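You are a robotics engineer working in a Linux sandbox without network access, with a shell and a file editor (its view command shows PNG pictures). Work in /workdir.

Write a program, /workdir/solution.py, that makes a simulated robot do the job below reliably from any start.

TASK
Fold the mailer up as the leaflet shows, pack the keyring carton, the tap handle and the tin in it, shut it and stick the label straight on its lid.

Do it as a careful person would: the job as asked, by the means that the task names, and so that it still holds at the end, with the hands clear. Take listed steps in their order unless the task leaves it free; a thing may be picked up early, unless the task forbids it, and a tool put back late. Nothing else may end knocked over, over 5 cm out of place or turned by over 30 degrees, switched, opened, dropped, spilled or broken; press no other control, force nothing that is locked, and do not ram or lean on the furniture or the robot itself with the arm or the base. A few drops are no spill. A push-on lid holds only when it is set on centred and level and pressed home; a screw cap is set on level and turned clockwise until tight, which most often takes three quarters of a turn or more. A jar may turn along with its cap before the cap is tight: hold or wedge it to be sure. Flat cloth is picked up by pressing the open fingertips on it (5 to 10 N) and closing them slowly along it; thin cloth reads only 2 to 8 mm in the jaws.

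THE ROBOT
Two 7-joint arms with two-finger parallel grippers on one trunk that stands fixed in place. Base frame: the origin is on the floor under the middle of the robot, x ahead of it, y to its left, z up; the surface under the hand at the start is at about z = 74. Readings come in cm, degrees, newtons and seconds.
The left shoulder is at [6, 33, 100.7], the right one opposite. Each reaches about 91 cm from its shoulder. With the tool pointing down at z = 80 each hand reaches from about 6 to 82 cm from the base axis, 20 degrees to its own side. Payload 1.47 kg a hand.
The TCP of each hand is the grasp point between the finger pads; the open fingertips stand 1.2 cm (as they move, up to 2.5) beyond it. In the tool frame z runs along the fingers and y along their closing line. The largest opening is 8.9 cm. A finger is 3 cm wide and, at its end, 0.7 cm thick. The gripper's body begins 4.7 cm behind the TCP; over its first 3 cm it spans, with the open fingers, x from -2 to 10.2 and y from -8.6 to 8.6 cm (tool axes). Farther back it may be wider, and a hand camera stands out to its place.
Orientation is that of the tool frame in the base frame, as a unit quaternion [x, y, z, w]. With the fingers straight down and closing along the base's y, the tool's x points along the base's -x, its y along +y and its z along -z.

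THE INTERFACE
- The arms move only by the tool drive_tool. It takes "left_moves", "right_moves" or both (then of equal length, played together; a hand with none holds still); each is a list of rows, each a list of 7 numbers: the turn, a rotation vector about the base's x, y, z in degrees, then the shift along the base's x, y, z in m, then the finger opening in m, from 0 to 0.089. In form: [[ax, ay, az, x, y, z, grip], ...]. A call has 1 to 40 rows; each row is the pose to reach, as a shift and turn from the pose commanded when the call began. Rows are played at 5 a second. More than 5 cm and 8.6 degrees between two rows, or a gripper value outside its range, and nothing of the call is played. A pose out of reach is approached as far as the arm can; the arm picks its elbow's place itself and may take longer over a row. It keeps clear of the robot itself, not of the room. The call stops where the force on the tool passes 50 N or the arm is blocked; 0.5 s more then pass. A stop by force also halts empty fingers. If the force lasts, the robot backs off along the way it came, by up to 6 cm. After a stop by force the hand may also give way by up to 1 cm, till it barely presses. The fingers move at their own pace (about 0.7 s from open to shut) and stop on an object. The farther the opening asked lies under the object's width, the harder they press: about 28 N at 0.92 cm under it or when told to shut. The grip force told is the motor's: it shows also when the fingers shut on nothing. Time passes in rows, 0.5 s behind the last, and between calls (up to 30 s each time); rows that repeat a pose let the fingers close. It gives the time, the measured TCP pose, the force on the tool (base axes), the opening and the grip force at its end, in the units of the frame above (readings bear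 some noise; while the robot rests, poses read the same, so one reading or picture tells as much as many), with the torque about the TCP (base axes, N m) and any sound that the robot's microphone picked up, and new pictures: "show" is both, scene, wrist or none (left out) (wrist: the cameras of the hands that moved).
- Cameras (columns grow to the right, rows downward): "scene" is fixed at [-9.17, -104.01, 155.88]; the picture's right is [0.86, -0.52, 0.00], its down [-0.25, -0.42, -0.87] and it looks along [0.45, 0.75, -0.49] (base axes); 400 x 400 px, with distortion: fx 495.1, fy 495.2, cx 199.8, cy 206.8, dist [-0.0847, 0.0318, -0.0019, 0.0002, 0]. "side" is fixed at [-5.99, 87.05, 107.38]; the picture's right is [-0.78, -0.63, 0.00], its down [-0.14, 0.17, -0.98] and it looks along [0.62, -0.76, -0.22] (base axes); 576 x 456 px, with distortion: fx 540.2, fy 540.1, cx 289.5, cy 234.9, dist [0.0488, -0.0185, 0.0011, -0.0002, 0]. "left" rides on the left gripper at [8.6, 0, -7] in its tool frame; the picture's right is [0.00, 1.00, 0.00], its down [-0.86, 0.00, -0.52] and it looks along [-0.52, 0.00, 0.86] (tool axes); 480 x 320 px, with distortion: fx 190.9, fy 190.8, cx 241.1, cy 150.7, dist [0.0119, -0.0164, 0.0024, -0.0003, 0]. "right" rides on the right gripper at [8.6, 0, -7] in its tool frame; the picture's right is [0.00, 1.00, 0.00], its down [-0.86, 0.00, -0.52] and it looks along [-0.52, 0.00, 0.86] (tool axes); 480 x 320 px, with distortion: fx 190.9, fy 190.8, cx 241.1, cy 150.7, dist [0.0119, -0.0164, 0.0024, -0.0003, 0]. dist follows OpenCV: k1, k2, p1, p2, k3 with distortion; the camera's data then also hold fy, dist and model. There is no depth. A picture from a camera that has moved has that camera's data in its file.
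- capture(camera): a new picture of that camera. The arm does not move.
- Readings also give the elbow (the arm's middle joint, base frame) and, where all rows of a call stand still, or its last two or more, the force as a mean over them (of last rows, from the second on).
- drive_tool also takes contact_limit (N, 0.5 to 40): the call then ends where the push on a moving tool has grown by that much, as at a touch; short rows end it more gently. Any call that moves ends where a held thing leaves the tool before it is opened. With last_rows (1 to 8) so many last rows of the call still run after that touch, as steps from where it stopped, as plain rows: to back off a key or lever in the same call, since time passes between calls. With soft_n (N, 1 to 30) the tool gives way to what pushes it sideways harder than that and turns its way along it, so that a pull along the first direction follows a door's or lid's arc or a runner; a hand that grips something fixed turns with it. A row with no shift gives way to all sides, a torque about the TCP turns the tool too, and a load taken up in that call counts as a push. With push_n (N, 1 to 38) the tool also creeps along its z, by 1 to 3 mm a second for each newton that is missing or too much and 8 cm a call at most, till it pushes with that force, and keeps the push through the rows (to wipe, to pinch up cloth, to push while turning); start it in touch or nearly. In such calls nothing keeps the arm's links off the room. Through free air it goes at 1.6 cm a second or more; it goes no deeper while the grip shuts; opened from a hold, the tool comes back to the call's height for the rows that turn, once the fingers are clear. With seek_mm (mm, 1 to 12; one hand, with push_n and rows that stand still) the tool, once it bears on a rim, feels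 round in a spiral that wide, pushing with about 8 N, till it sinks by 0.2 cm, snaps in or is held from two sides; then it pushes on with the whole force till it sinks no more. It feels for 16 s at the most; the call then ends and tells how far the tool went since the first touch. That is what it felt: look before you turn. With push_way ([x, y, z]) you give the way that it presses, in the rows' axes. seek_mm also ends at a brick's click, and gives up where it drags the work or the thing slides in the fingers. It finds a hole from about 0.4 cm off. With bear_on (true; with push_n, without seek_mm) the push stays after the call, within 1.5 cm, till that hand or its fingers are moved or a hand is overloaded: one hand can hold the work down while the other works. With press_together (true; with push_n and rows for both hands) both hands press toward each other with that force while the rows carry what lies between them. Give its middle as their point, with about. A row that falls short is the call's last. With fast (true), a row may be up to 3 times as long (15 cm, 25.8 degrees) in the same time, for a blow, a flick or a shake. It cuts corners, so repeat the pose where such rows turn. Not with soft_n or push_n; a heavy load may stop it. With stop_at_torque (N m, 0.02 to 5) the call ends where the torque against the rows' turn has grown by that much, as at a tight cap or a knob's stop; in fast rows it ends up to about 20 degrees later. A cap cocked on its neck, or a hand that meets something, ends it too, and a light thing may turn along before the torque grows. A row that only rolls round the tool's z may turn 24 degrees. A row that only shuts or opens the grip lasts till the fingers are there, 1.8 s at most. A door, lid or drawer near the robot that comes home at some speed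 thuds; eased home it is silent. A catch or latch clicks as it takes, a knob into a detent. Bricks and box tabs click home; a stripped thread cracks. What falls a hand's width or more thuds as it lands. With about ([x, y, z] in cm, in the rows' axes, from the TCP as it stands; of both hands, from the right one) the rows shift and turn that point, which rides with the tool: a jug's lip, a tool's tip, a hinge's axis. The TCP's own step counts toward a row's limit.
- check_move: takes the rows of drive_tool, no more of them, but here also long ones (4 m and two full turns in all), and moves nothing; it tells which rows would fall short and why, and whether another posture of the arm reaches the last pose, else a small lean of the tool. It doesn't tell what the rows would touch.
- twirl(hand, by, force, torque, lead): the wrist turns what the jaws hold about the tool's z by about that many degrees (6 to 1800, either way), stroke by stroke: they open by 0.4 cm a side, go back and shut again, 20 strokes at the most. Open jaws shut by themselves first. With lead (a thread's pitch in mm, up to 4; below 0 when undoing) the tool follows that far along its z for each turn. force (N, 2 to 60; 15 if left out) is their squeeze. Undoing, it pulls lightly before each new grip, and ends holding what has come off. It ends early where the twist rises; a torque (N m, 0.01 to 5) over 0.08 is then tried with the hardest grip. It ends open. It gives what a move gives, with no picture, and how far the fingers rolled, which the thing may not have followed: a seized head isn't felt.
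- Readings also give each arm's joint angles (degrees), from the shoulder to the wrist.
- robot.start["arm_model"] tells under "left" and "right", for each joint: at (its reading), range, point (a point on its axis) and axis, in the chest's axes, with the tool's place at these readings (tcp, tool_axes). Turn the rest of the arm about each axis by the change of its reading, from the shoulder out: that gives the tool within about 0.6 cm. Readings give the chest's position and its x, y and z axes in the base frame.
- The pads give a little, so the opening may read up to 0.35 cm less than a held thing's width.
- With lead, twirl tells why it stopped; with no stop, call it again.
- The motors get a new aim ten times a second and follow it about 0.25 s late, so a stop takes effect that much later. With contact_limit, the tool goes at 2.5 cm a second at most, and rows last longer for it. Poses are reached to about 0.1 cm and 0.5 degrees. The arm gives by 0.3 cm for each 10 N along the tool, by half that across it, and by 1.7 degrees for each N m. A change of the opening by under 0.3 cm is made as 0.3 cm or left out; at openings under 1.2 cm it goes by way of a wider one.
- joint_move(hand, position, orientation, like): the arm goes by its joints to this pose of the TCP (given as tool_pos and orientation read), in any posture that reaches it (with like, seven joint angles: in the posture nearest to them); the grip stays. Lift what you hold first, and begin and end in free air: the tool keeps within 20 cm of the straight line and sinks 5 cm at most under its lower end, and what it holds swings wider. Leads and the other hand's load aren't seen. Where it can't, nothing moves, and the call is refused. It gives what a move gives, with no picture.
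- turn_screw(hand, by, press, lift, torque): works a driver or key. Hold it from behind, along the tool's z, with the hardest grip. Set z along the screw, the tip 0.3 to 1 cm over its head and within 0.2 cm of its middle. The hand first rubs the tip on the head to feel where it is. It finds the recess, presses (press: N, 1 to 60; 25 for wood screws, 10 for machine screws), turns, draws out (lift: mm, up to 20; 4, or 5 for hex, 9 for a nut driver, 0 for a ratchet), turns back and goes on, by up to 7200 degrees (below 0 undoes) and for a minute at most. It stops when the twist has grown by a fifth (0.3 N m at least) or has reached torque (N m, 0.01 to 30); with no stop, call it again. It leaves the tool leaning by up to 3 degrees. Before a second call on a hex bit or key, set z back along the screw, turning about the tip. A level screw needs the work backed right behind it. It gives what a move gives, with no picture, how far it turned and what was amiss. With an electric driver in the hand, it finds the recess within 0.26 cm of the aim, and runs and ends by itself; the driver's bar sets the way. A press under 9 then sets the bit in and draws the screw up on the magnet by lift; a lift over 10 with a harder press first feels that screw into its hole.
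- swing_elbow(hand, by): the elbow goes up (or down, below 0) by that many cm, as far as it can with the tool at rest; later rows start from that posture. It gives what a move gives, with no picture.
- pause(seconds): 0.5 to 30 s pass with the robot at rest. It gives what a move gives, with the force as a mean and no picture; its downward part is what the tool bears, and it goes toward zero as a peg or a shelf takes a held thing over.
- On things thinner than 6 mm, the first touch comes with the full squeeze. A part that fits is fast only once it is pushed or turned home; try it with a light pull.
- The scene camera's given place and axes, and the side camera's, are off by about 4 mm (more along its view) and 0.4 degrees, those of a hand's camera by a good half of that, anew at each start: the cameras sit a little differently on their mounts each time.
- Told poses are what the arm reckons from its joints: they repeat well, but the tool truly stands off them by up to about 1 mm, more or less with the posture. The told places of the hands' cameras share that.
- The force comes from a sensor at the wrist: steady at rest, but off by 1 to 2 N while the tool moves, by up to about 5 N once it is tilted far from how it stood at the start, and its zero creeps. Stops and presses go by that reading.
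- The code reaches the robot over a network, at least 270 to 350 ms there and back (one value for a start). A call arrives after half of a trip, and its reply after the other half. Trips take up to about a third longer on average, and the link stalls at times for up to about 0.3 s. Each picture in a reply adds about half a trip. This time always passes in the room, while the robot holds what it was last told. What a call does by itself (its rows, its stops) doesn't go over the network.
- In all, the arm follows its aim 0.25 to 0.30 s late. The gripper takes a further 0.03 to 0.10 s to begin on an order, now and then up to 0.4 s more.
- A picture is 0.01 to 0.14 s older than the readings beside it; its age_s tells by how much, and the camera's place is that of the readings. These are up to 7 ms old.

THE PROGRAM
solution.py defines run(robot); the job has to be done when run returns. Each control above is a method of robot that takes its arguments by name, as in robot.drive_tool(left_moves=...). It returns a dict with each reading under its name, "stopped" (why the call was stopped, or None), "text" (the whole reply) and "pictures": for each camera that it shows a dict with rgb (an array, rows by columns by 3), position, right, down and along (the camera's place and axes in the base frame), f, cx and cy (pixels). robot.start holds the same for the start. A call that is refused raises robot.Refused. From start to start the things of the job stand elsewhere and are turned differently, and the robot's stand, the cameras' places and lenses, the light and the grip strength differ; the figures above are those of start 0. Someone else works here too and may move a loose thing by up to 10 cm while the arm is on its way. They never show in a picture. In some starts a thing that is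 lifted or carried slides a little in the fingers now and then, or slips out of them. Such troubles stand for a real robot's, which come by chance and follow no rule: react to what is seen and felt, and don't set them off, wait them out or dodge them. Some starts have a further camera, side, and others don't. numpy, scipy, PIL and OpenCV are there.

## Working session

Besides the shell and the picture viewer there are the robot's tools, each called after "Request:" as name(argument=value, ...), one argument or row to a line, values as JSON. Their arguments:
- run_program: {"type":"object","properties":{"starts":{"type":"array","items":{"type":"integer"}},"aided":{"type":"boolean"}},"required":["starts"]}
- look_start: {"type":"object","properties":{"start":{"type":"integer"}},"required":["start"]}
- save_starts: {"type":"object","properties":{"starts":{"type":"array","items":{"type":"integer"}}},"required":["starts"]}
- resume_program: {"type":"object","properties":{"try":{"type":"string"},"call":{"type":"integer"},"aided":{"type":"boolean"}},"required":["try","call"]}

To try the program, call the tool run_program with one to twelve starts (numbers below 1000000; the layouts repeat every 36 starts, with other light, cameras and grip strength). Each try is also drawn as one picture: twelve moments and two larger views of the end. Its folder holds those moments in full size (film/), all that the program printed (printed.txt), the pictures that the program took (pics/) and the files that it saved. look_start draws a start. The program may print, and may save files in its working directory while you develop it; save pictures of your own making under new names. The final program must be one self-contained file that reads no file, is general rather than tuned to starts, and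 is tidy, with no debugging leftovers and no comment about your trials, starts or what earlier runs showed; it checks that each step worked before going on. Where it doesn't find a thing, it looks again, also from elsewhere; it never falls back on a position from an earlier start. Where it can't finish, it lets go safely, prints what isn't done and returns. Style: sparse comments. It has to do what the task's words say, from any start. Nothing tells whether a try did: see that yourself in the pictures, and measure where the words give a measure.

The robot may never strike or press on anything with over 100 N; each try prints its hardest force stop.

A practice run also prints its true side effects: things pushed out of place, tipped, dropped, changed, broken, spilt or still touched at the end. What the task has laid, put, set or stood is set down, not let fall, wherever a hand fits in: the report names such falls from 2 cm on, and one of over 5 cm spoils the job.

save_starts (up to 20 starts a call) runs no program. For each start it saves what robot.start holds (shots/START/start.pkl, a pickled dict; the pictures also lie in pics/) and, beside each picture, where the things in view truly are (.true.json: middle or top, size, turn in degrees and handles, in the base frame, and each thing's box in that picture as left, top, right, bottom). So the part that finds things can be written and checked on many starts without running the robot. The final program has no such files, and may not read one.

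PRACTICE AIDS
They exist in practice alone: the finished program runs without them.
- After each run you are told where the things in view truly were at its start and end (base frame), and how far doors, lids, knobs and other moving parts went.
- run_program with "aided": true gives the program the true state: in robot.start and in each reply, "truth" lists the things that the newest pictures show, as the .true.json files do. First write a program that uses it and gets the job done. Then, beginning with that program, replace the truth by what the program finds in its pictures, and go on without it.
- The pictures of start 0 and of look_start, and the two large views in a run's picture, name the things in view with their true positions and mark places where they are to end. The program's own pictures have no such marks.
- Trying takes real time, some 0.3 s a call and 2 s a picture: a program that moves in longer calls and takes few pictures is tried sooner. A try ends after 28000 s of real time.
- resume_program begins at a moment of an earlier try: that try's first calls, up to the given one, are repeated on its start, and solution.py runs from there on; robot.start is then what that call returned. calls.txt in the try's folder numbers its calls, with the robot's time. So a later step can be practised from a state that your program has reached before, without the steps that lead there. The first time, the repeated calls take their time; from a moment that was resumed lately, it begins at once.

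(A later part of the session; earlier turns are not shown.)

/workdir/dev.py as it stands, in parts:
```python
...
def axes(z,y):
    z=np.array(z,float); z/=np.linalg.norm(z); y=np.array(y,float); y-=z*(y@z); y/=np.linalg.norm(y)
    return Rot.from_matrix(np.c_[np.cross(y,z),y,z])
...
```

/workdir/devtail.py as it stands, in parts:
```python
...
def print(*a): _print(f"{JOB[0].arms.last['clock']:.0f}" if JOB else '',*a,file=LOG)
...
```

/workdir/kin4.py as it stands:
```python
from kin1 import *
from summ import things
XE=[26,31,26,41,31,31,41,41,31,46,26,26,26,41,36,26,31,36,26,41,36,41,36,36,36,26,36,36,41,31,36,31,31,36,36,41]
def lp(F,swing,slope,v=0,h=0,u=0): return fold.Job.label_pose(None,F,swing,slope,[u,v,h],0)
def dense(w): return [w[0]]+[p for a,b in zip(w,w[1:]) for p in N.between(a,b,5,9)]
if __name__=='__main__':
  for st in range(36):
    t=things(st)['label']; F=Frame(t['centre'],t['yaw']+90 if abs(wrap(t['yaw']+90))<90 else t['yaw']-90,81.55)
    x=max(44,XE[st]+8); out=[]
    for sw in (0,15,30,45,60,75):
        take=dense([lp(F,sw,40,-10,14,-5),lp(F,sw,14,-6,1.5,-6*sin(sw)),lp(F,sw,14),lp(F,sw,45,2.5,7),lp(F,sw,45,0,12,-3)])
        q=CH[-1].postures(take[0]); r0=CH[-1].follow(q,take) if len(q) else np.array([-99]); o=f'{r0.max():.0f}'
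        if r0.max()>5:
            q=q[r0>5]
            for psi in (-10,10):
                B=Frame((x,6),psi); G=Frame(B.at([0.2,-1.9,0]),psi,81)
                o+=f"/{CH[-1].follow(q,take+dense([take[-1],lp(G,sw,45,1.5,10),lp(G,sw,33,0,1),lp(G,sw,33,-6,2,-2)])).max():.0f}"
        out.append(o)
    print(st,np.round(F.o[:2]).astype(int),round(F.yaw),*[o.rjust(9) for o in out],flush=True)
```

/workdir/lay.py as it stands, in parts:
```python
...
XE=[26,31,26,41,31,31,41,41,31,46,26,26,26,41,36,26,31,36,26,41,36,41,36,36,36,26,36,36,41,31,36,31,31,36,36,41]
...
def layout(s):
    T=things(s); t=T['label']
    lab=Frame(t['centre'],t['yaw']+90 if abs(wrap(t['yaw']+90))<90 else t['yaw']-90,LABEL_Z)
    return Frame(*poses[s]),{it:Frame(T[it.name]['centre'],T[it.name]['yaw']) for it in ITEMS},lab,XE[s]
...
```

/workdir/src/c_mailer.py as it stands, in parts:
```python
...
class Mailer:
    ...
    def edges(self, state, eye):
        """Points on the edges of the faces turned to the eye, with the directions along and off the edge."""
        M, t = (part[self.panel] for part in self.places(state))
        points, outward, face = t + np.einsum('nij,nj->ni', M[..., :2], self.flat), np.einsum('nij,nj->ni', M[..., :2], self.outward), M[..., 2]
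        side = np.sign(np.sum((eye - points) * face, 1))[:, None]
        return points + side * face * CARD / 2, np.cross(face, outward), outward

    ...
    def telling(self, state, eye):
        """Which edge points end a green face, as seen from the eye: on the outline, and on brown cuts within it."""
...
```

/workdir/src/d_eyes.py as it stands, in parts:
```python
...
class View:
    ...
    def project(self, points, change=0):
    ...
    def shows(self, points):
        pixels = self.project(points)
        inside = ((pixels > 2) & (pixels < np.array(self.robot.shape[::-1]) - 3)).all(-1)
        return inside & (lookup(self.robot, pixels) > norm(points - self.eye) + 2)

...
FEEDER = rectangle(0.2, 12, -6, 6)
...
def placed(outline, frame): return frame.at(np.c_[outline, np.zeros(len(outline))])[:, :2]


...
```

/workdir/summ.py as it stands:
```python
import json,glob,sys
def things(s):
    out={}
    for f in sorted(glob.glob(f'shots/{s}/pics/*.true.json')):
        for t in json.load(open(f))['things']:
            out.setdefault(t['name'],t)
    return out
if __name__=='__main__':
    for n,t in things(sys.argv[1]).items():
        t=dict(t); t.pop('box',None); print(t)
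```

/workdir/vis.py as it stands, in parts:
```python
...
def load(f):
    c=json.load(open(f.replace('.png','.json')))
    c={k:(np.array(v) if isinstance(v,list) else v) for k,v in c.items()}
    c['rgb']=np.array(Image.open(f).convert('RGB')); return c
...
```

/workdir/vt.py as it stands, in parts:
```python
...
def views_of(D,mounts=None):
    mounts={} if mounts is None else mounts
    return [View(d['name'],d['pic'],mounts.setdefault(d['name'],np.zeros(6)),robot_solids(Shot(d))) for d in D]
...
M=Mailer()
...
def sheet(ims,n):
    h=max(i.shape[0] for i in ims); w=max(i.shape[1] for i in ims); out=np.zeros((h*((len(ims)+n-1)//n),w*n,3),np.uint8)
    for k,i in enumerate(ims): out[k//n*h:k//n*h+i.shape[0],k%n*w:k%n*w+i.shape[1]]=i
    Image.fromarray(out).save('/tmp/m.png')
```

```bash
cd /workdir; cat fold.py | cut -c1-220 | sed -n 1,175p
```

```text
from core import *
import dev


def chain(a, c, r=INNER):
    return OUTER * ray(a) + TOP * ray(a + min(0.7 * c, 90)) + r * ray(a + c) + 0.14 * ray(a + c - 90) + [0, 0.14]


class Job:
    def __init__(self, robot):
        self.arms = Arms(robot)
        self.locate()

    def locate(self):
        r = self.arms.last
        for c in ('side', 'scene', 'left', 'right'):
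            if 'mailer' not in dev.truth(r): r = self.arms.robot.capture(camera=c)
            T = dev.truth(r)
            if 'mailer' not in T and 'mailer left outer wall' in T and 'mailer right outer wall' in T:
                a, b = (np.array(T[f'mailer {h} outer wall']['centre'][:2]) for h in ('left', 'right'))
                self.box = Frame((a + b) / 2, np.degrees(np.arctan2(*(a - b)[::-1])) - 90)
                return self.box
        f = dev.tframe(r)
        self.box = Frame(f.o, f.psi)
        return self.box

    def note(self, tag, *cams):
        r = self.arms.last; ang = dev.angles(r); m = dev.truth(r).get('mailer')
        for c in cams:
            t = self.arms.robot.capture(camera=c); ang.update(dev.angles(t)); m = dev.truth(t).get('mailer', m)
        seen = self.__dict__.setdefault('seen', {})
        a = ' '.join(f'{dev.short(n)}={v}' for n, v in sorted(ang.items()) if abs(v - seen.get(n, 0)) > 1)
        seen.update({n: v for n, v in ang.items() if abs(v - seen.get(n, 0)) > 1})
        at = f"@{m['centre'][0]},{m['centre'][1]},{m['yaw'] + 90:.0f},t{m['tilt']}" if m else ''
        print(f"{r['clock']:.0f} {tag}", *[HAND[s][0].upper() + ','.join(f'{v:.0f}' for v in self.arms.force(s)) for s in HAND], a, at if at != seen.get('at') else '')
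        seen['at'] = at

    def rest(self, s):
        return self.box.tip([-8, s * 22, 24], tool(s, 20, 45), 3)

    def press(self, s, at, force):
        A = self.arms
        A.go({s: [at(8), at(1), at(1), at(-0.4)]}, dwell=1)
        f = A.force(s)[2]
        A.go({s: [A.shifted(s, -UP * np.clip((force - f) * 0.67 / max(f, 8), -0.5, 1.0))]}, dwell=1)
        self.note('held')

    def unpress(self, s):
        A = self.arms
        back = -A.cmd[s][1].apply([0, 0, 1])
        A.go({s: [A.shifted(s, UP * 2), A.shifted(s, UP * 2 + back * 8)]}, dwell=1)
        A.sync(s)

    def hold_base(self, s):
        self.press(s, lambda h: self.box.tip([0, -s * 0.5, h], tool(s, 45, 90), 4, x=-1.5), 25)

    def hold_side(self, s):
        self.press(s, lambda h: self.box.tip([0, s * 18.5, h], tool(s, 50, 90), 7, x=-1.5), 25)

    def pry(self, s, spot, way, along, R, grip, push, lift=0.9):
        """One finger raises the card's edge by friction, then the other, still low, takes it over.

        Returns pose(shift, lean) for the low finger, the shift counted from the edge as it lay.
        """
        A, B = self.arms, self.box
        spot, way, along = (np.array([*p, 0.0]) for p in (spot, way, along))
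        span = grip + 0.4
        x, y = np.copysign(1.5, R.apply([1, 0, 0]) @ way), np.copysign(span / 2, -R.apply([0, 1, 0]) @ along)
        w, tilt = B.R.apply(way), np.degrees(np.arcsin(lift / span))
        def pose(shift, lean, yaw=-4):
            turn = Rot.from_rotvec(np.cross(along, way) * np.radians(yaw)) * Rot.from_rotvec(np.cross(along, UP) * np.radians(lean))
            return B.tip(spot + shift, turn * R, grip, x, y)
        lead = span * sin(4)
        def ready(h): return pose(-way * (0.8 + lead) + UP * h, -1, 4)
        A.go({s: [ready(4), ready(0.5), ready(0.5), ready(-0.13)]}, dwell=2)
        sink = np.clip((4 - A.force(s)[2]) / 25, -0.15, 0.2)
        A.go({s: [A.shifted(s, -UP * sink)]}, dwell=7, push_n=push + 1, push_way=w.tolist())
        d = B.R.inv().apply(A.pose(s)[0] - pose(-way * lead, -1, 4)[0])
        spot = spot + d
        self.note(f'edge {d @ way:.2f} {d[2]:.2f}')
        A.go({s: [pose(-way * lead + UP * 0.28, -1, 4)]}, dwell=1); self.note('unloaded')
        spot = spot + way * np.clip((push + A.force(s) @ w) / 17, -0.2, 0.35)
        A.go({s: [pose(-way * lead + UP * 0.28, -1, 4)] * 2 + [pose(-way * lead + UP * 0.38, tilt, 4)]}, turn=4); self.note('nudged')
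        A.go({s: [pose(UP * 0.38, tilt, 0), pose(UP * 0.38, tilt, -4)]}); self.note('handed')
        return pose, tilt

    def wing_at(self, s, a, back=0):
        L, d = 15.2, ramp(a, 55, 80, 1.5, 2.5)
        r = L - d * cos(45) * (a > 90)
        p = [HALF_U + r * cos(a) + 0.14 * sin(a) + back, s * (10 - d * sin(45)), r * sin(a) - d * cos(45) * (a <= 90)]
        return self.box.tip(p, rz(s * ramp(a, 20, 70, 12, 0)) * tool(s, 45), 0, x=1.5)

    def lift_back(self, s, push=5.5):
        A, B = self.arms, self.box
        L, slant = 15.28, 18.7
        pose, tilt = self.pry(s, (HALF_U + L, s * 9.9), (-cos(slant), -s * sin(slant)), (-sin(slant), s * cos(slant)), tool(s, 0, slant), 2.6, push)
        def arc(a, back=0):
            shift = [L * (cos(a) - 1) + back, 0, L * sin(a) - 0.5 - ramp(a, 55, 80, 0, 1)]
            return pose(np.array(shift), ramp(a, 10, 45, tilt, -45), ramp(a, 10, 60, -4, -slant))
        for b in (35, 70):
            A.go({s: [arc(a) for a in np.arange(b - 30, b + 1, 2.5)]}); self.note(f'BW {b}')
        A.go({s: [arc(a, 0.5) for a in range(60, 29, -10)] + [arc(25, 2)]}, dwell=1)
        A.sync(s); self.note('BW A', 'side')

    def back_wall(self, s):
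        A, B = self.arms, self.box
        def at(a): return self.wing_at(s, a)
        A.go({s: [self.wing_at(s, 22, 2)] + [at(a) for a in range(25, 61, 5)]}); self.note('BW 60')
        A.go({s: [at(a) for a in range(65, 91, 5)]}); self.note('BW 90', 'side')
        A.go({s: [at(a) for a in range(95, 136, 5)]}); self.note('BW 135')
        def low(a, r=6.0): return B.tip([HALF_U + r * cos(a) + 0.14 * sin(a), s * 5, 0.14 + r * sin(a) - 0.14 * cos(a) + 0.3], tool(s, 30), 0, x=1.5)
        A.go({s: [low(133, 10), low(135, 7), low(140), low(145), low(150), low(155), low(160), low(164)]}, dwell=3); self.note('BW 150', 'side')
        A.go({s: [low(168), low(172)]}, dwell=10); self.note('BW 160', 'side')
        A.go({s: [low(172)]}, dwell=15); self.note('BW 160', 'side')
        A.go({s: [low(135, 7), low(133, 10)] + [at(a) for a in range(130, 69, -10)]})
        A.go({s: [A.shifted(s, B.R.apply([1, s * 12, 4]))]}); self.note('BW free', 'side')

    def front_at(self, s, a, back=0):
        d = 1.2
        r = WALL - d * (a > 90)
        p = [-HALF_U - r * cos(a) - 0.14 * sin(a) - back, s * 3, 0.14 + r * sin(a) - 0.14 * cos(a) - d * (a <= 90)]
        return self.box.tip(p, tool(s, 0, 0, ramp(a, 90, 130, 0, 10)), 0, x=-1.5)

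    def lift_front(self, s, push=9):
        A, B = self.arms, self.box
        pose, tilt = self.pry(s, (-HALF_U - WALL, s * 2), (1, 0), (0, -s), tool(s), 3.6, push, 0.8)
        def arc(a, back=0): return pose(np.array([WALL * (1 - cos(a)) + ramp(a, 20, 45, 0.05, -0.2) - back, 0, WALL * sin(a) - 0.4]), tilt)
        for b in (35, 65):
            A.go({s: [arc(a) for a in range(b - 25, b + 1, 5)]}); self.note(f'FW {b}')
        A.go({s: [arc(a, 0.5) for a in (50, 35)] + [arc(25, 1.5)]}, dwell=1); A.sync(s); self.note('FW A')

    def front_wall(self, s):
        A, B = self.arms, self.box
        def at(a): return self.front_at(s, a)
        A.go({s: [B.tip([-15, s * 3, 12], tool(s)), self.front_at(s, 20, 1.5)] + [at(a) for a in range(20, 136, 5)]}, dwell=8); self.note('FW 135')
        A.go({s: [at(a) for a in range(125, 59, -10)] + [B.tip([-11, s * 8, 13], tool(s, 10))]}); self.note('FW free', 'side')

    def back_ear(self, s):
        A, B = self.arms, self.box
        def at(u, v, h, swing, lean): return B.tip([HALF_U + u, s * (EAR_V + v), h], rz(s * swing) * tool(s, lean, 90), 0)
        A.go({s: [at(4.5, 11, 9, -8, 50), at(4.5, 7, 4, -8, 54), at(4.5, 3.5, 2.1, -8, 54)]})
        A.go({s: [at(0, 3.5, 2.1, -8, 54), at(-1.8, 3.2, 2.1, 8, 55)]}, step=1.2); self.note('ear 45', 'side')
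        A.go({s: [at(-3, 2.6, 2.1, 35, 56), at(-3.7, 1.2, 2.4, 52, 51)]}, step=1.2); self.note('ear 90', 'side')
        A.go({s: [at(-3.7, -1, 2.6, 62, 49), at(-2.9, -2.8, 2.6, 72, 49), at(-1.2, -3.4, 2.3, 78, 51)]}, step=1.2, dwell=5); self.note('ear 170', 'side')
        A.go({s: [at(-4, -3.4, 3.5, 75, 49), at(-6, -2.5, 6, 70, 49), at(-8, -1, 11, 60, 45), at(-8, 6, 14, 30, 45)]}, step=2); self.note('ear free', 'scene')

    def front_ear(self, s):
        A, B = self.arms, self.box
        Q = tool(s, 25, 0, 5)
        def at(u, v, h): return B.tip([-HALF_U - u, s * (EAR_V + v), h], Q, 0)
        A.go({s: [at(5.5, 3.6, 11), at(5.5, 3.6, 2.4)]})
        A.go({s: [at(u, v, 2.4) for u, v in ((1, 3.6), (-1, 3.3), (-2.6, 2.4), (-3.2, 0.6))]}, step=1.2); self.note('ear 100')
        A.go({s: [at(u, v, 2.4) for u, v in ((-3.5, -1.2), (-3.6, -2.6), (-3.2, -3.4), (-2.4, -3.5))]}, step=1, dwell=3); self.note('ear 160', 'side')
        A.go({s: [at(-3.8, -3.2, 3), at(-4.2, -2.8, 6), at(-4.2, -1.5, 9), at(-5, 3, 13)]}, step=2); self.note('ear free', 'scene')

    def grip_front(self, s):
        A, B = self.arms, self.box
        R = tool(s, 46, 90)
        def at(d, g, out=0, down=0): return B.tip([-HALF_U - out, s * (4.2 + d * sin(46)), 4.7 + d * cos(46) - down], R, g)
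        A.go({s: [at(14, 5, 1), at(0, 5, 1), at(0, 2, 0.2), at(0, 0)]}, dwell=3)
        A.go({s: [at(0, 0, 0, 0.5)]}, dwell=1); self.note(f'grip {A.opening(s)}')

    def raise_side(self, s):
        A, B = self.arms, self.box
        full = OUTER + TOP + INNER
        pose, tilt = self.pry(s, (1.5, s * (HALF_V + full)), (0, -s), (-1, 0), tool(s, 0, 90), 3.6, 7, 0.8)
        def arc(a, c, lean=tilt, yaw=-4):
            p = chain(a, c)
            return pose(np.array([0, s * (p[0] - full), p[1] - 0.3]), lean, yaw)
        A.go({s: [arc(a, c) for a, c in ((2, 5), (3, 9), (4, 14), (6, 22), (10, 30), (16, 36))]}, step=0.8); self.note('side 16/36')
        A.go({s: [arc(18, 36, -28), arc(18, 36, -28, 0), arc(18, 36, -28, 4)]}); self.note('deeper')
        def at(a, c, roll, g=0, u=-1, pitch=8):
            p = chain(a, c) - [0, 2.5] if a + c < 90 else chain(a, c, 4.1)
            return B.tip([u, s * (HALF_V + p[0] + 1.5 * sin(roll) + 0.4 * cos(roll)), p[1]], tool(s, 0, roll, pitch), g)
        A.go({s: [at(30, 38, 90, 3.6, -0.5, 22), at(42, 40, 90, 2.5, -1.2, 18), at(52, 42, 80, 0, -1.4, 16)]}, step=1.2); self.note('side 52/42', 'side')
```

```bash
cd /workdir; cat >> vt.py <<'E'
def stream(run):
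    f=open(glob.glob(f'/workdir/runs/{run}*/shots.pkl')[0],'rb'); out=[]
    while True:
        try: out.append(pickle.load(f))
        except EOFError: return out
def looks(run):
    out,D=[],[]
    for d in stream(run):
        if isinstance(d,dict): D.append(d)
        else: out.append((D,*d[1:])); D=[]
    return out
def zoom(v,centre,size=22,px=320,state=None):
    c=v.project(np.array([centre],float))[0]; r=size*v.focal[0]/max(((centre-v.eye)@v.axes[2]),5); z=px/(2*r)
    A=np.array([[z,0,px/2-z*c[0]],[0,z,px/2-z*c[1]]]); im=cv2.warpAffine(np.clip(v.rgb*1.25,0,255).astype(np.uint8),A,(px,px),flags=cv2.INTER_CUBIC)
    if state is not None:
        P=M.edges(state,v.eye)[0]; o,k=M.telling(state,v.eye); s=v.shows(P); p=v.project(P)*z+A[:,2]
        for m,col in ((o&s,(255,0,255)),(k&s,(255,255,0))):
            for q in p[m]: cv2.circle(im,tuple(np.round(q*4).astype(int)),3,col,-1,shift=2)
    return im
def text(im,t): cv2.putText(im,t,(3,12),0,0.4,(255,255,0),1); return im
E
cat > t6.py <<'E'
from vt import *
L=looks('048_start24'); ims=[]
for k in (2,3,4,5,7,8,9,10):
    D,before,exp,st,known,used=L[k]
    D=[d for d in D if abs(d['clock']-D[-1]['clock'])<1]; D={d['name']:d for d in D}
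    print(k,list(D))
    for n in ('left','right','side' if 'side' in D else 'scene'):
        v=views_of([D[n]])[0]; ims.append(text(zoom(v,np.r_[st[:2],79],20,260),f'{k} {n}'))
sheet(ims,6)
E
python3 t6.py
```

```text
2 ['left', 'right', 'scene', 'side']
3 ['left', 'right', 'scene', 'side']
4 ['left', 'right', 'scene', 'side']
5 ['left', 'right', 'scene', 'side']
7 ['left', 'right', 'scene', 'side']
8 ['left', 'right', 'scene', 'side']
9 ['left', 'right', 'scene', 'side']
10 ['left', 'right', 'scene', 'side']
```

View /tmp/m.png

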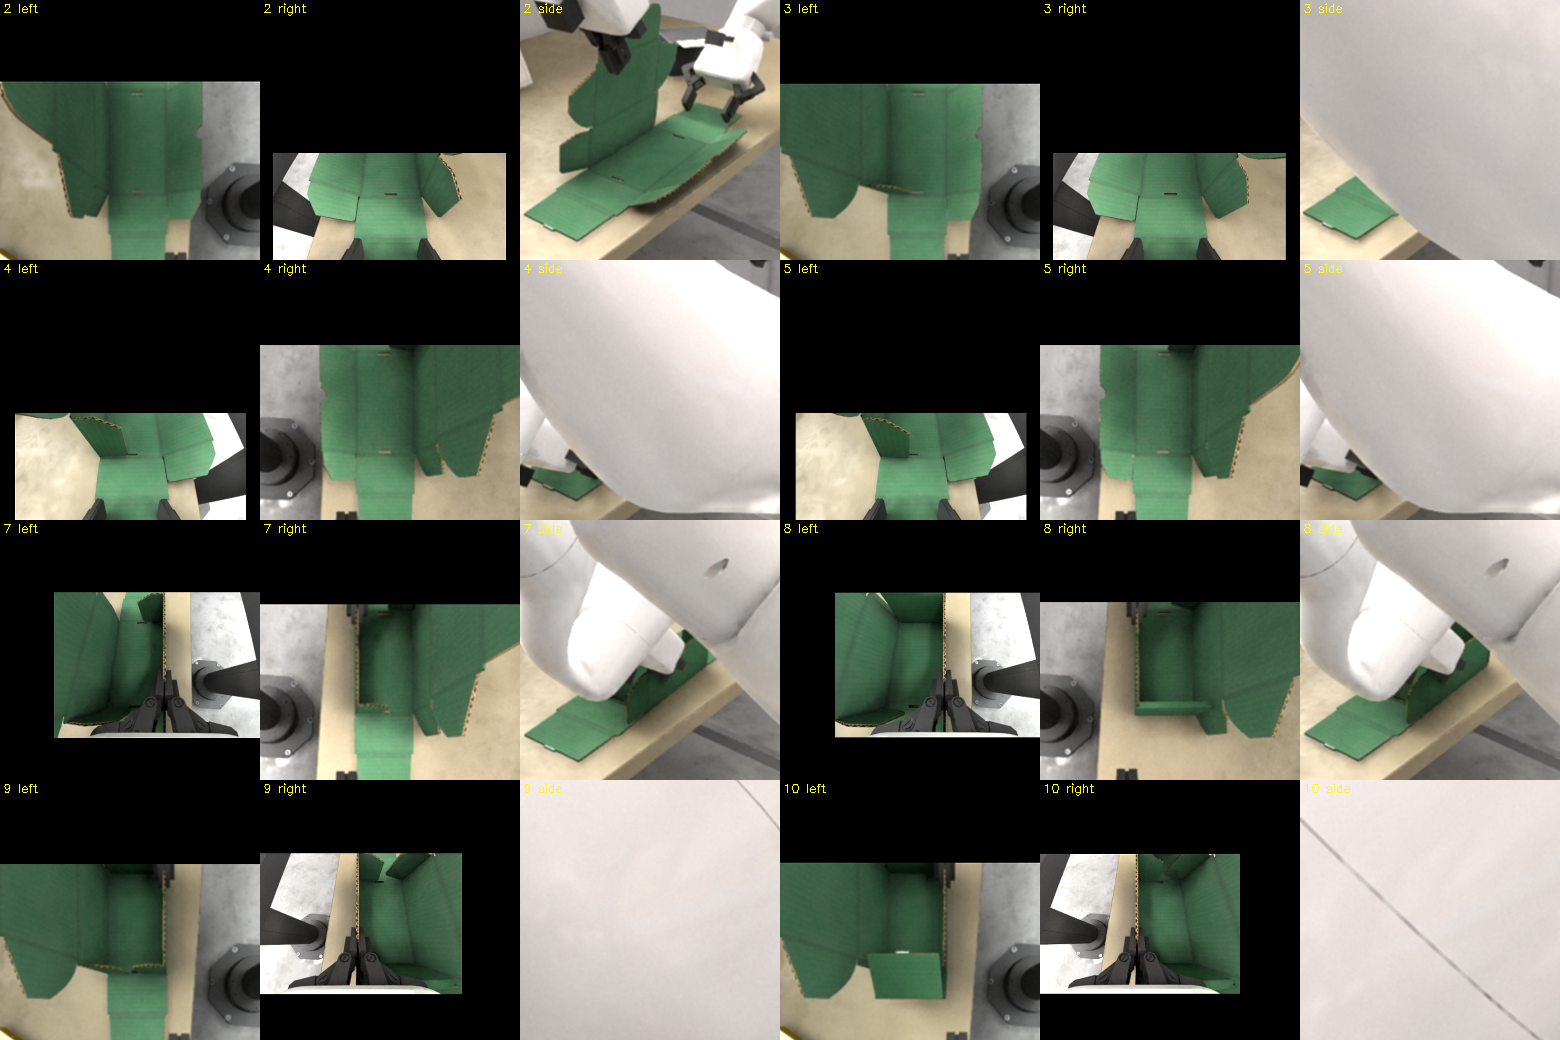

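```bash
cd /workdir; for s in 0 1 3 14 24; do echo == $s; grep "label\|GOAL" runs/048_start$s/log.txt | cut -c1-190 | head -5; done; grep -h "BW\|ear" runs/032*/printed.txt | cut -c1-140 | head -24; cat t4.py | head -50; cat lay.py
```

```text
== 0
11   label 1.11 @54.2,-34.6,24 off -0.3,0.0,-5
11   label 1.02 @27.4,-5.0,248 off -27.1,29.6,39
11 GOAL [45.0, 7.5, 0.0] 1 edge 25.75
498 Stopped, because the mailer couldn't be brought within reach. Not done: folding the mailer, packing, shutting the lid, labelling.
== 1
12   label 1.06 @62.4,-32.2,336 off 0.1,0.3,2
12   label 1.12 @30.8,-5.0,256 off -31.5,27.5,-78
12 GOAL [41.0, 24.0, 10.0] 1 edge 30.75
545 Stopped, because the mailer couldn't be brought within reach. Not done: folding the mailer, packing, shutting the lid, labelling.
== 3
16   label 0.83 @45.5,-16.6,184 off -29.0,-0.8,-23
16   label 1.05 @74.3,-15.8,24 off -0.2,0.0,-3
16 GOAL [48.0, 3.0, 0.0] 1 edge 40.75
554 Stopped, because the mailer couldn't be brought within reach. Not done: folding the mailer, packing, shutting the lid, labelling.
== 14
12   label 0.98 @56.2,-44.6,0 off 0.2,-0.1,0
12   label 1.07 @90.6,2.6,280 off 34.6,47.1,-80
12 GOAL [45.0, -4.5, 0.0] -1 edge 35.75
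512 Stopped, because the mailer couldn't be brought within reach. Not done: folding the mailer, packing, shutting the lid, labelling.
== 24
11   label 1.22 @60.0,-34.6,320 off -0.1,0.2,-4
11   label 1.18 @36.4,-25.0,120 off -23.7,9.8,-24
11 GOAL [45.98922178409322, 0.5325047968694497, 2.1968655712515734] 1 edge 36.0
621 Stopped, because the left side wall doesn't lock. Not done: folding the mailer, packing, shutting the lid, labelling.
56 BW 60 L-6,1,24 R1,-1,0 L=6 RLW=2 @42.2,-0.6,-10,t0
58 BW 90 L-5,1,24 R2,-0,1  
62 BW 135 L-5,1,24 R0,-0,1  
65 BW 150 L-4,1,24 R4,-4,26 BW=147 LBE=-21 L=2 RBE=-21 @42.3,-0.5,-10,t0
68 BW 160 L-4,1,24 R2,-1,29 BW=156 LBE=-54 RBE=-52 
73 BW 160 L-4,1,24 R1,-2,29 LBE=-57 
79 BW free L-4,1,24 R0,-0,0 BW=94 LBE=-30 RBE=-28 
85 ear 45 L-3,2,24 R0,-2,0 RBE=42 ROW=-2 @42.5,-0.5,-10,t1
88 ear 90 L-3,1,24 R0,-1,0 RBE=86 
92 ear 170 L-3,1,24 R-0,-0,1 BW=76 RBE=163 ROW=0 @42.5,-0.5,-10,t0
96 ear free L-3,1,24 R0,0,0 RBE=91 
106 ear 45 L2,0,-0 R-2,-2,25 LBE=43 
109 ear 90 L0,2,-1 R-1,-2,25 LBE=88 @42.4,-0.5,-10,t1
115 ear 170 L-1,0,-0 R-2,-2,25 BW=73 LBE=164 @42.5,-0.5,-10,t0
118 ear free L0,0,-0 R-2,-2,25 LBE=90 
131 squared L0,-0,-0 R-3,-1,24 BW=92 
155 grip 0.29 L0,-0,-0 R-0,-1,18 BW=90 FW=89 @42.8,-0.7,-10,t0
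160 ear 100 L-0,1,-1 R-1,-1,17 LFE=98 
162 ear 160 L1,-0,-0 R0,-1,16 LFE=170 
165 ear free L-0,-0,-0 R-0,-1,16 LFE=92 
227 grip 4.08 L0,-5,16 R0,-0,0 BW=88 FW=83 LBE=88 LFE=172 LIW=76 LOW=79 LWT=45 @45.0,1.2,2,t4
232 ear 100 L1,-2,8 R-0,-0,-0 LIW=71 LWT=50 RFE=7 @47.1,4.0,18,t7
235 ear 160 L-1,0,8 R0,-0,0 FW=72 LIW=63 LOW=77 LWT=55 RFE=1 @47.8,5.2,25,t1
238 ear free L-1,-0,8 R0,0,0 FW=70 LIW=65 LWT=53 @48.2,5.9,29,t1
from vt import *
from summ import things
from kin4 import XE
poses=pickle.load(open('poses.pkl','rb'))
E=Eyes.__new__(Eyes); E.mailer=M
def test(s,V,full=True):
    T=things(s); t0=time.time()
    st=E.find_blank(V) if full else None
    true=np.r_[poses[s][0],poses[s][1],np.zeros(16)]
    print(s,None if st is None else np.r_[st[:2]-true[:2],wrap(st[2]-true[2])],end=' ')
    W=[v for v in V if v.name in('left','right')]
    xe=E.table_edge(V); print('edge',xe,XE[s],end=' ')
    for it in ITEMS:
        r=[E.find_item(it,v,Plan((xe,-25),(55,85),0.35),xe,true) for v in W]; sc,F=max(r,key=lambda a:a[0]); t=T[it.name]
        print(f"| {it.name[:3]} {sc:.2f} {norm(F.o[:2]-t['centre'][:2]):.1f} {wrap(F.yaw-t['yaw'],it.period or 1):.0f}",end=' ')
    r=[(*E.find_label(v,Plan((xe-3,-65),(55,75),0.5),xe),v) for v in W]; sc,F,v=max(r,key=lambda a:a[0]); t=T['label']; G,f=E.fit_label(v,F)
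    print(f"| lab {sc:.2f} {norm(F.o[:2]-t['centre'][:2]):.1f} {wrap(F.yaw-t['yaw']-90):.0f} -> {norm(G.o[:2]-t['centre'][:2]):.1f} {wrap(G.yaw-t['yaw']-90):.1f} {f:.2f} t{time.time()-t0:.0f}",flush=True)
if __name__=='__main__':
    for s in (0,3,9,13): test(s,views_of(pickle.load(open(f'runs/047_start{s}/survey.pkl','rb'))))
    for s in (1,2,4,5,6,8,10,17,21,25,33): test(s,sorted(views_of(start_shots(s)),key=lambda v:v.name in('left','right')))
from vt import *
from summ import things
XE=[26,31,26,41,31,31,41,41,31,46,26,26,26,41,36,26,31,36,26,41,36,41,36,36,36,26,36,36,41,31,36,31,31,36,36,41]
poses=pickle.load(open('/workdir/poses.pkl','rb'))
def layout(s):
    T=things(s); t=T['label']
    lab=Frame(t['centre'],t['yaw']+90 if abs(wrap(t['yaw']+90))<90 else t['yaw']-90,LABEL_Z)
    return Frame(*poses[s]),{it:Frame(T[it.name]['centre'],T[it.name]['yaw']) for it in ITEMS},lab,XE[s]
K=2.2
def px(p): return np.round(np.c_[(62-np.array(p)[:,1])*K,(105-np.array(p)[:,0])*K]).astype(np.int32)
def canvas(s):
    B,I,L,xe=layout(s); im=np.full((int(90*K),int(122*K),3),40,np.uint8)
    cv2.fillPoly(im,[px([(xe,-70),(xe,70),(xe+71,70),(xe+71,-70)])],(150,125,95))
    for p in PANELS.values(): cv2.fillPoly(im,[px(placed(p[3],B))],(40,120,60))
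    for it,F in I.items(): cv2.fillPoly(im,[px(placed(it.outline,F))],{CARTON:(255,220,0),TIN:(220,220,255),HANDLE:(120,40,0)}[it])
    cv2.fillPoly(im,[px(placed(FEEDER,L))],(20,20,20)); cv2.fillPoly(im,[px(placed(LABEL,L))],(255,255,255))
    cv2.circle(im,tuple(px([(47,0)])[0]),2,(255,0,0),-1)
    cv2.putText(im,str(s),(4,16),0,0.55,(255,255,255),2); im[:,-1]=0; im[-1]=0
    return im
if __name__=='__main__': sheet([canvas(s) for s in range(36)],6)
```

```bash
cd /workdir; cat > /tmp/a.py <<'E'
from lay import *
R=np.array([[*(layout(s)[2].o[:2]-[XE[s],0]),layout(s)[2].yaw,placed(FEEDER,layout(s)[2])[:,0].min()-XE[s],placed(FEEDER,layout(s)[2])[:,0].max()-XE[s],*layout(s)[0].o[:2]] for s in range(36)])
print(R.min(0),R.max(0))
ims=[]
for s in (0,1,3,14,24):
    D=[d for d in stream(f'048_start{s}') if isinstance(d,dict)][:5]
    ims+=[cv2.resize(d['pic']['rgb'],None,fx=.75,fy=.75,interpolation=cv2.INTER_AREA) for d in D[:4]]
sheet(ims,4)
E
PYTHONPATH=. python3 /tmp/a.py
```

```text
Traceback (most recent call last):
  File "/tmp/a.py", line 1, in <module>
    from lay import *
  File "/workdir/lay.py", line 1, in <module>
    from vt import *
  File "/workdir/vt.py", line 3, in <module>
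    from d_eyes import *
  File "/workdir/src/d_eyes.py", line 1, in <module>
    from c_mailer import *
  File "/workdir/src/c_mailer.py", line 1, in <module>
    from a_core import *
  File "/workdir/src/a_core.py", line 10, in <module>
    import cv2
ModuleNotFoundError: No module named 'cv2'
```

View /tmp/m.png

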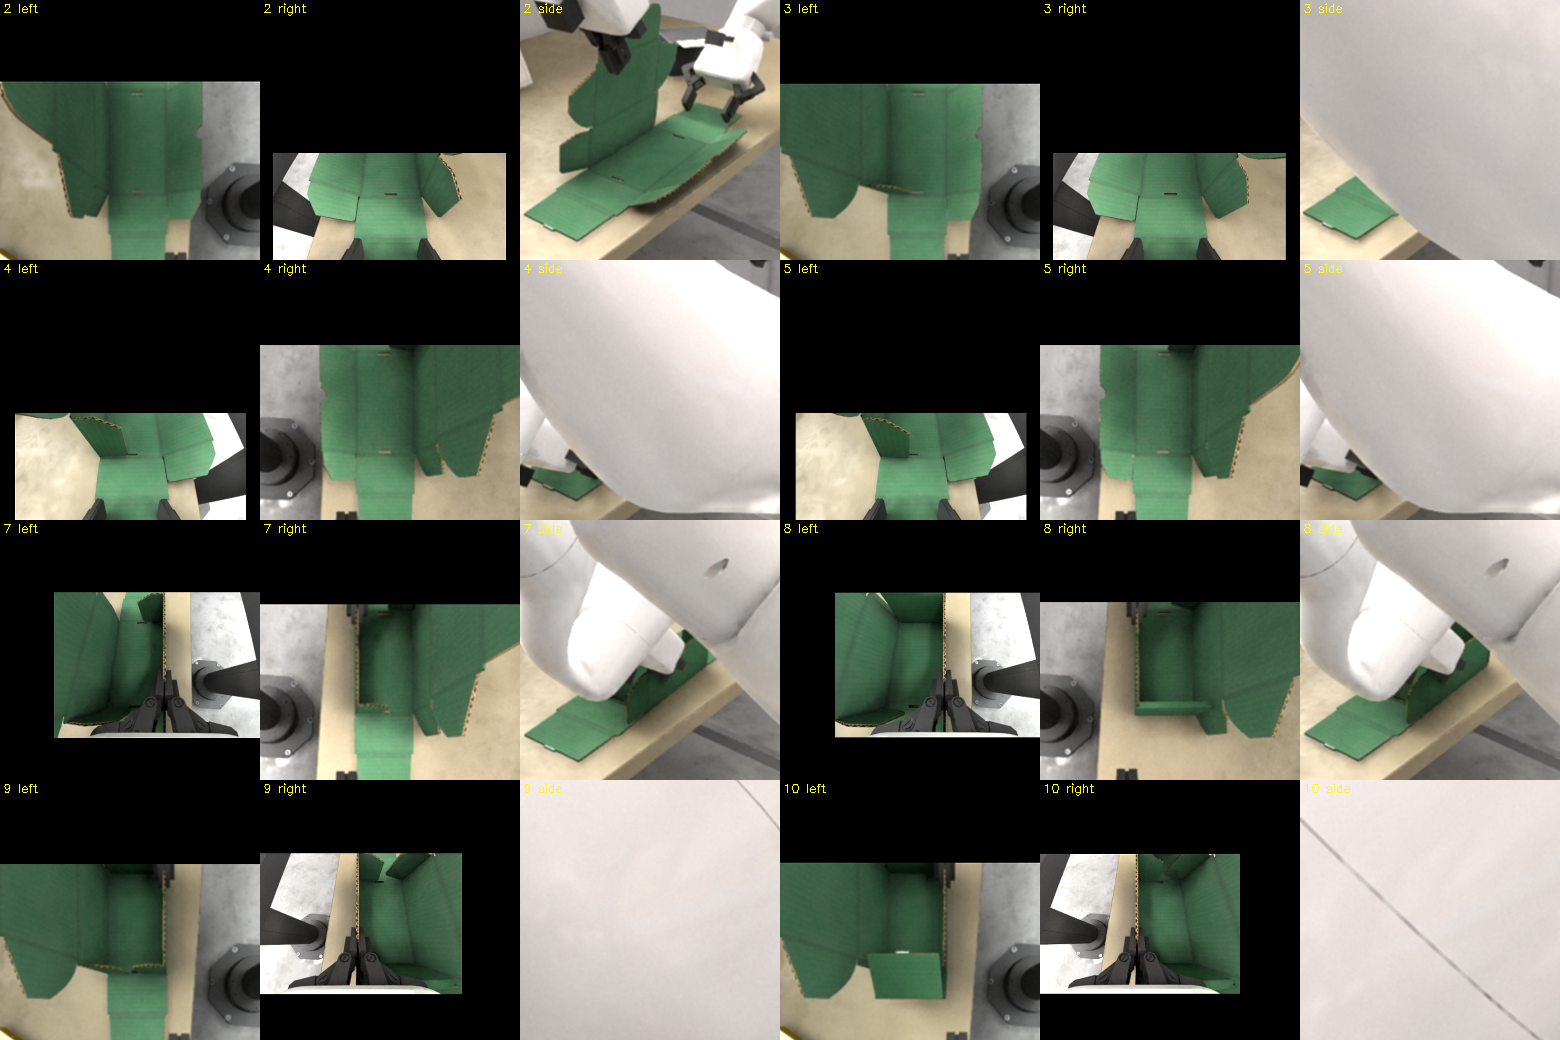

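```bash
cd /workdir; cp /tmp/a.py ta.py; python3 ta.py
```

```text
[  7.3  -47.6  -36.     4.87  20.6   40.   -17.2 ] [ 33.5  -15.5   39.    30.95  46.92  68.9   13.  ]
```

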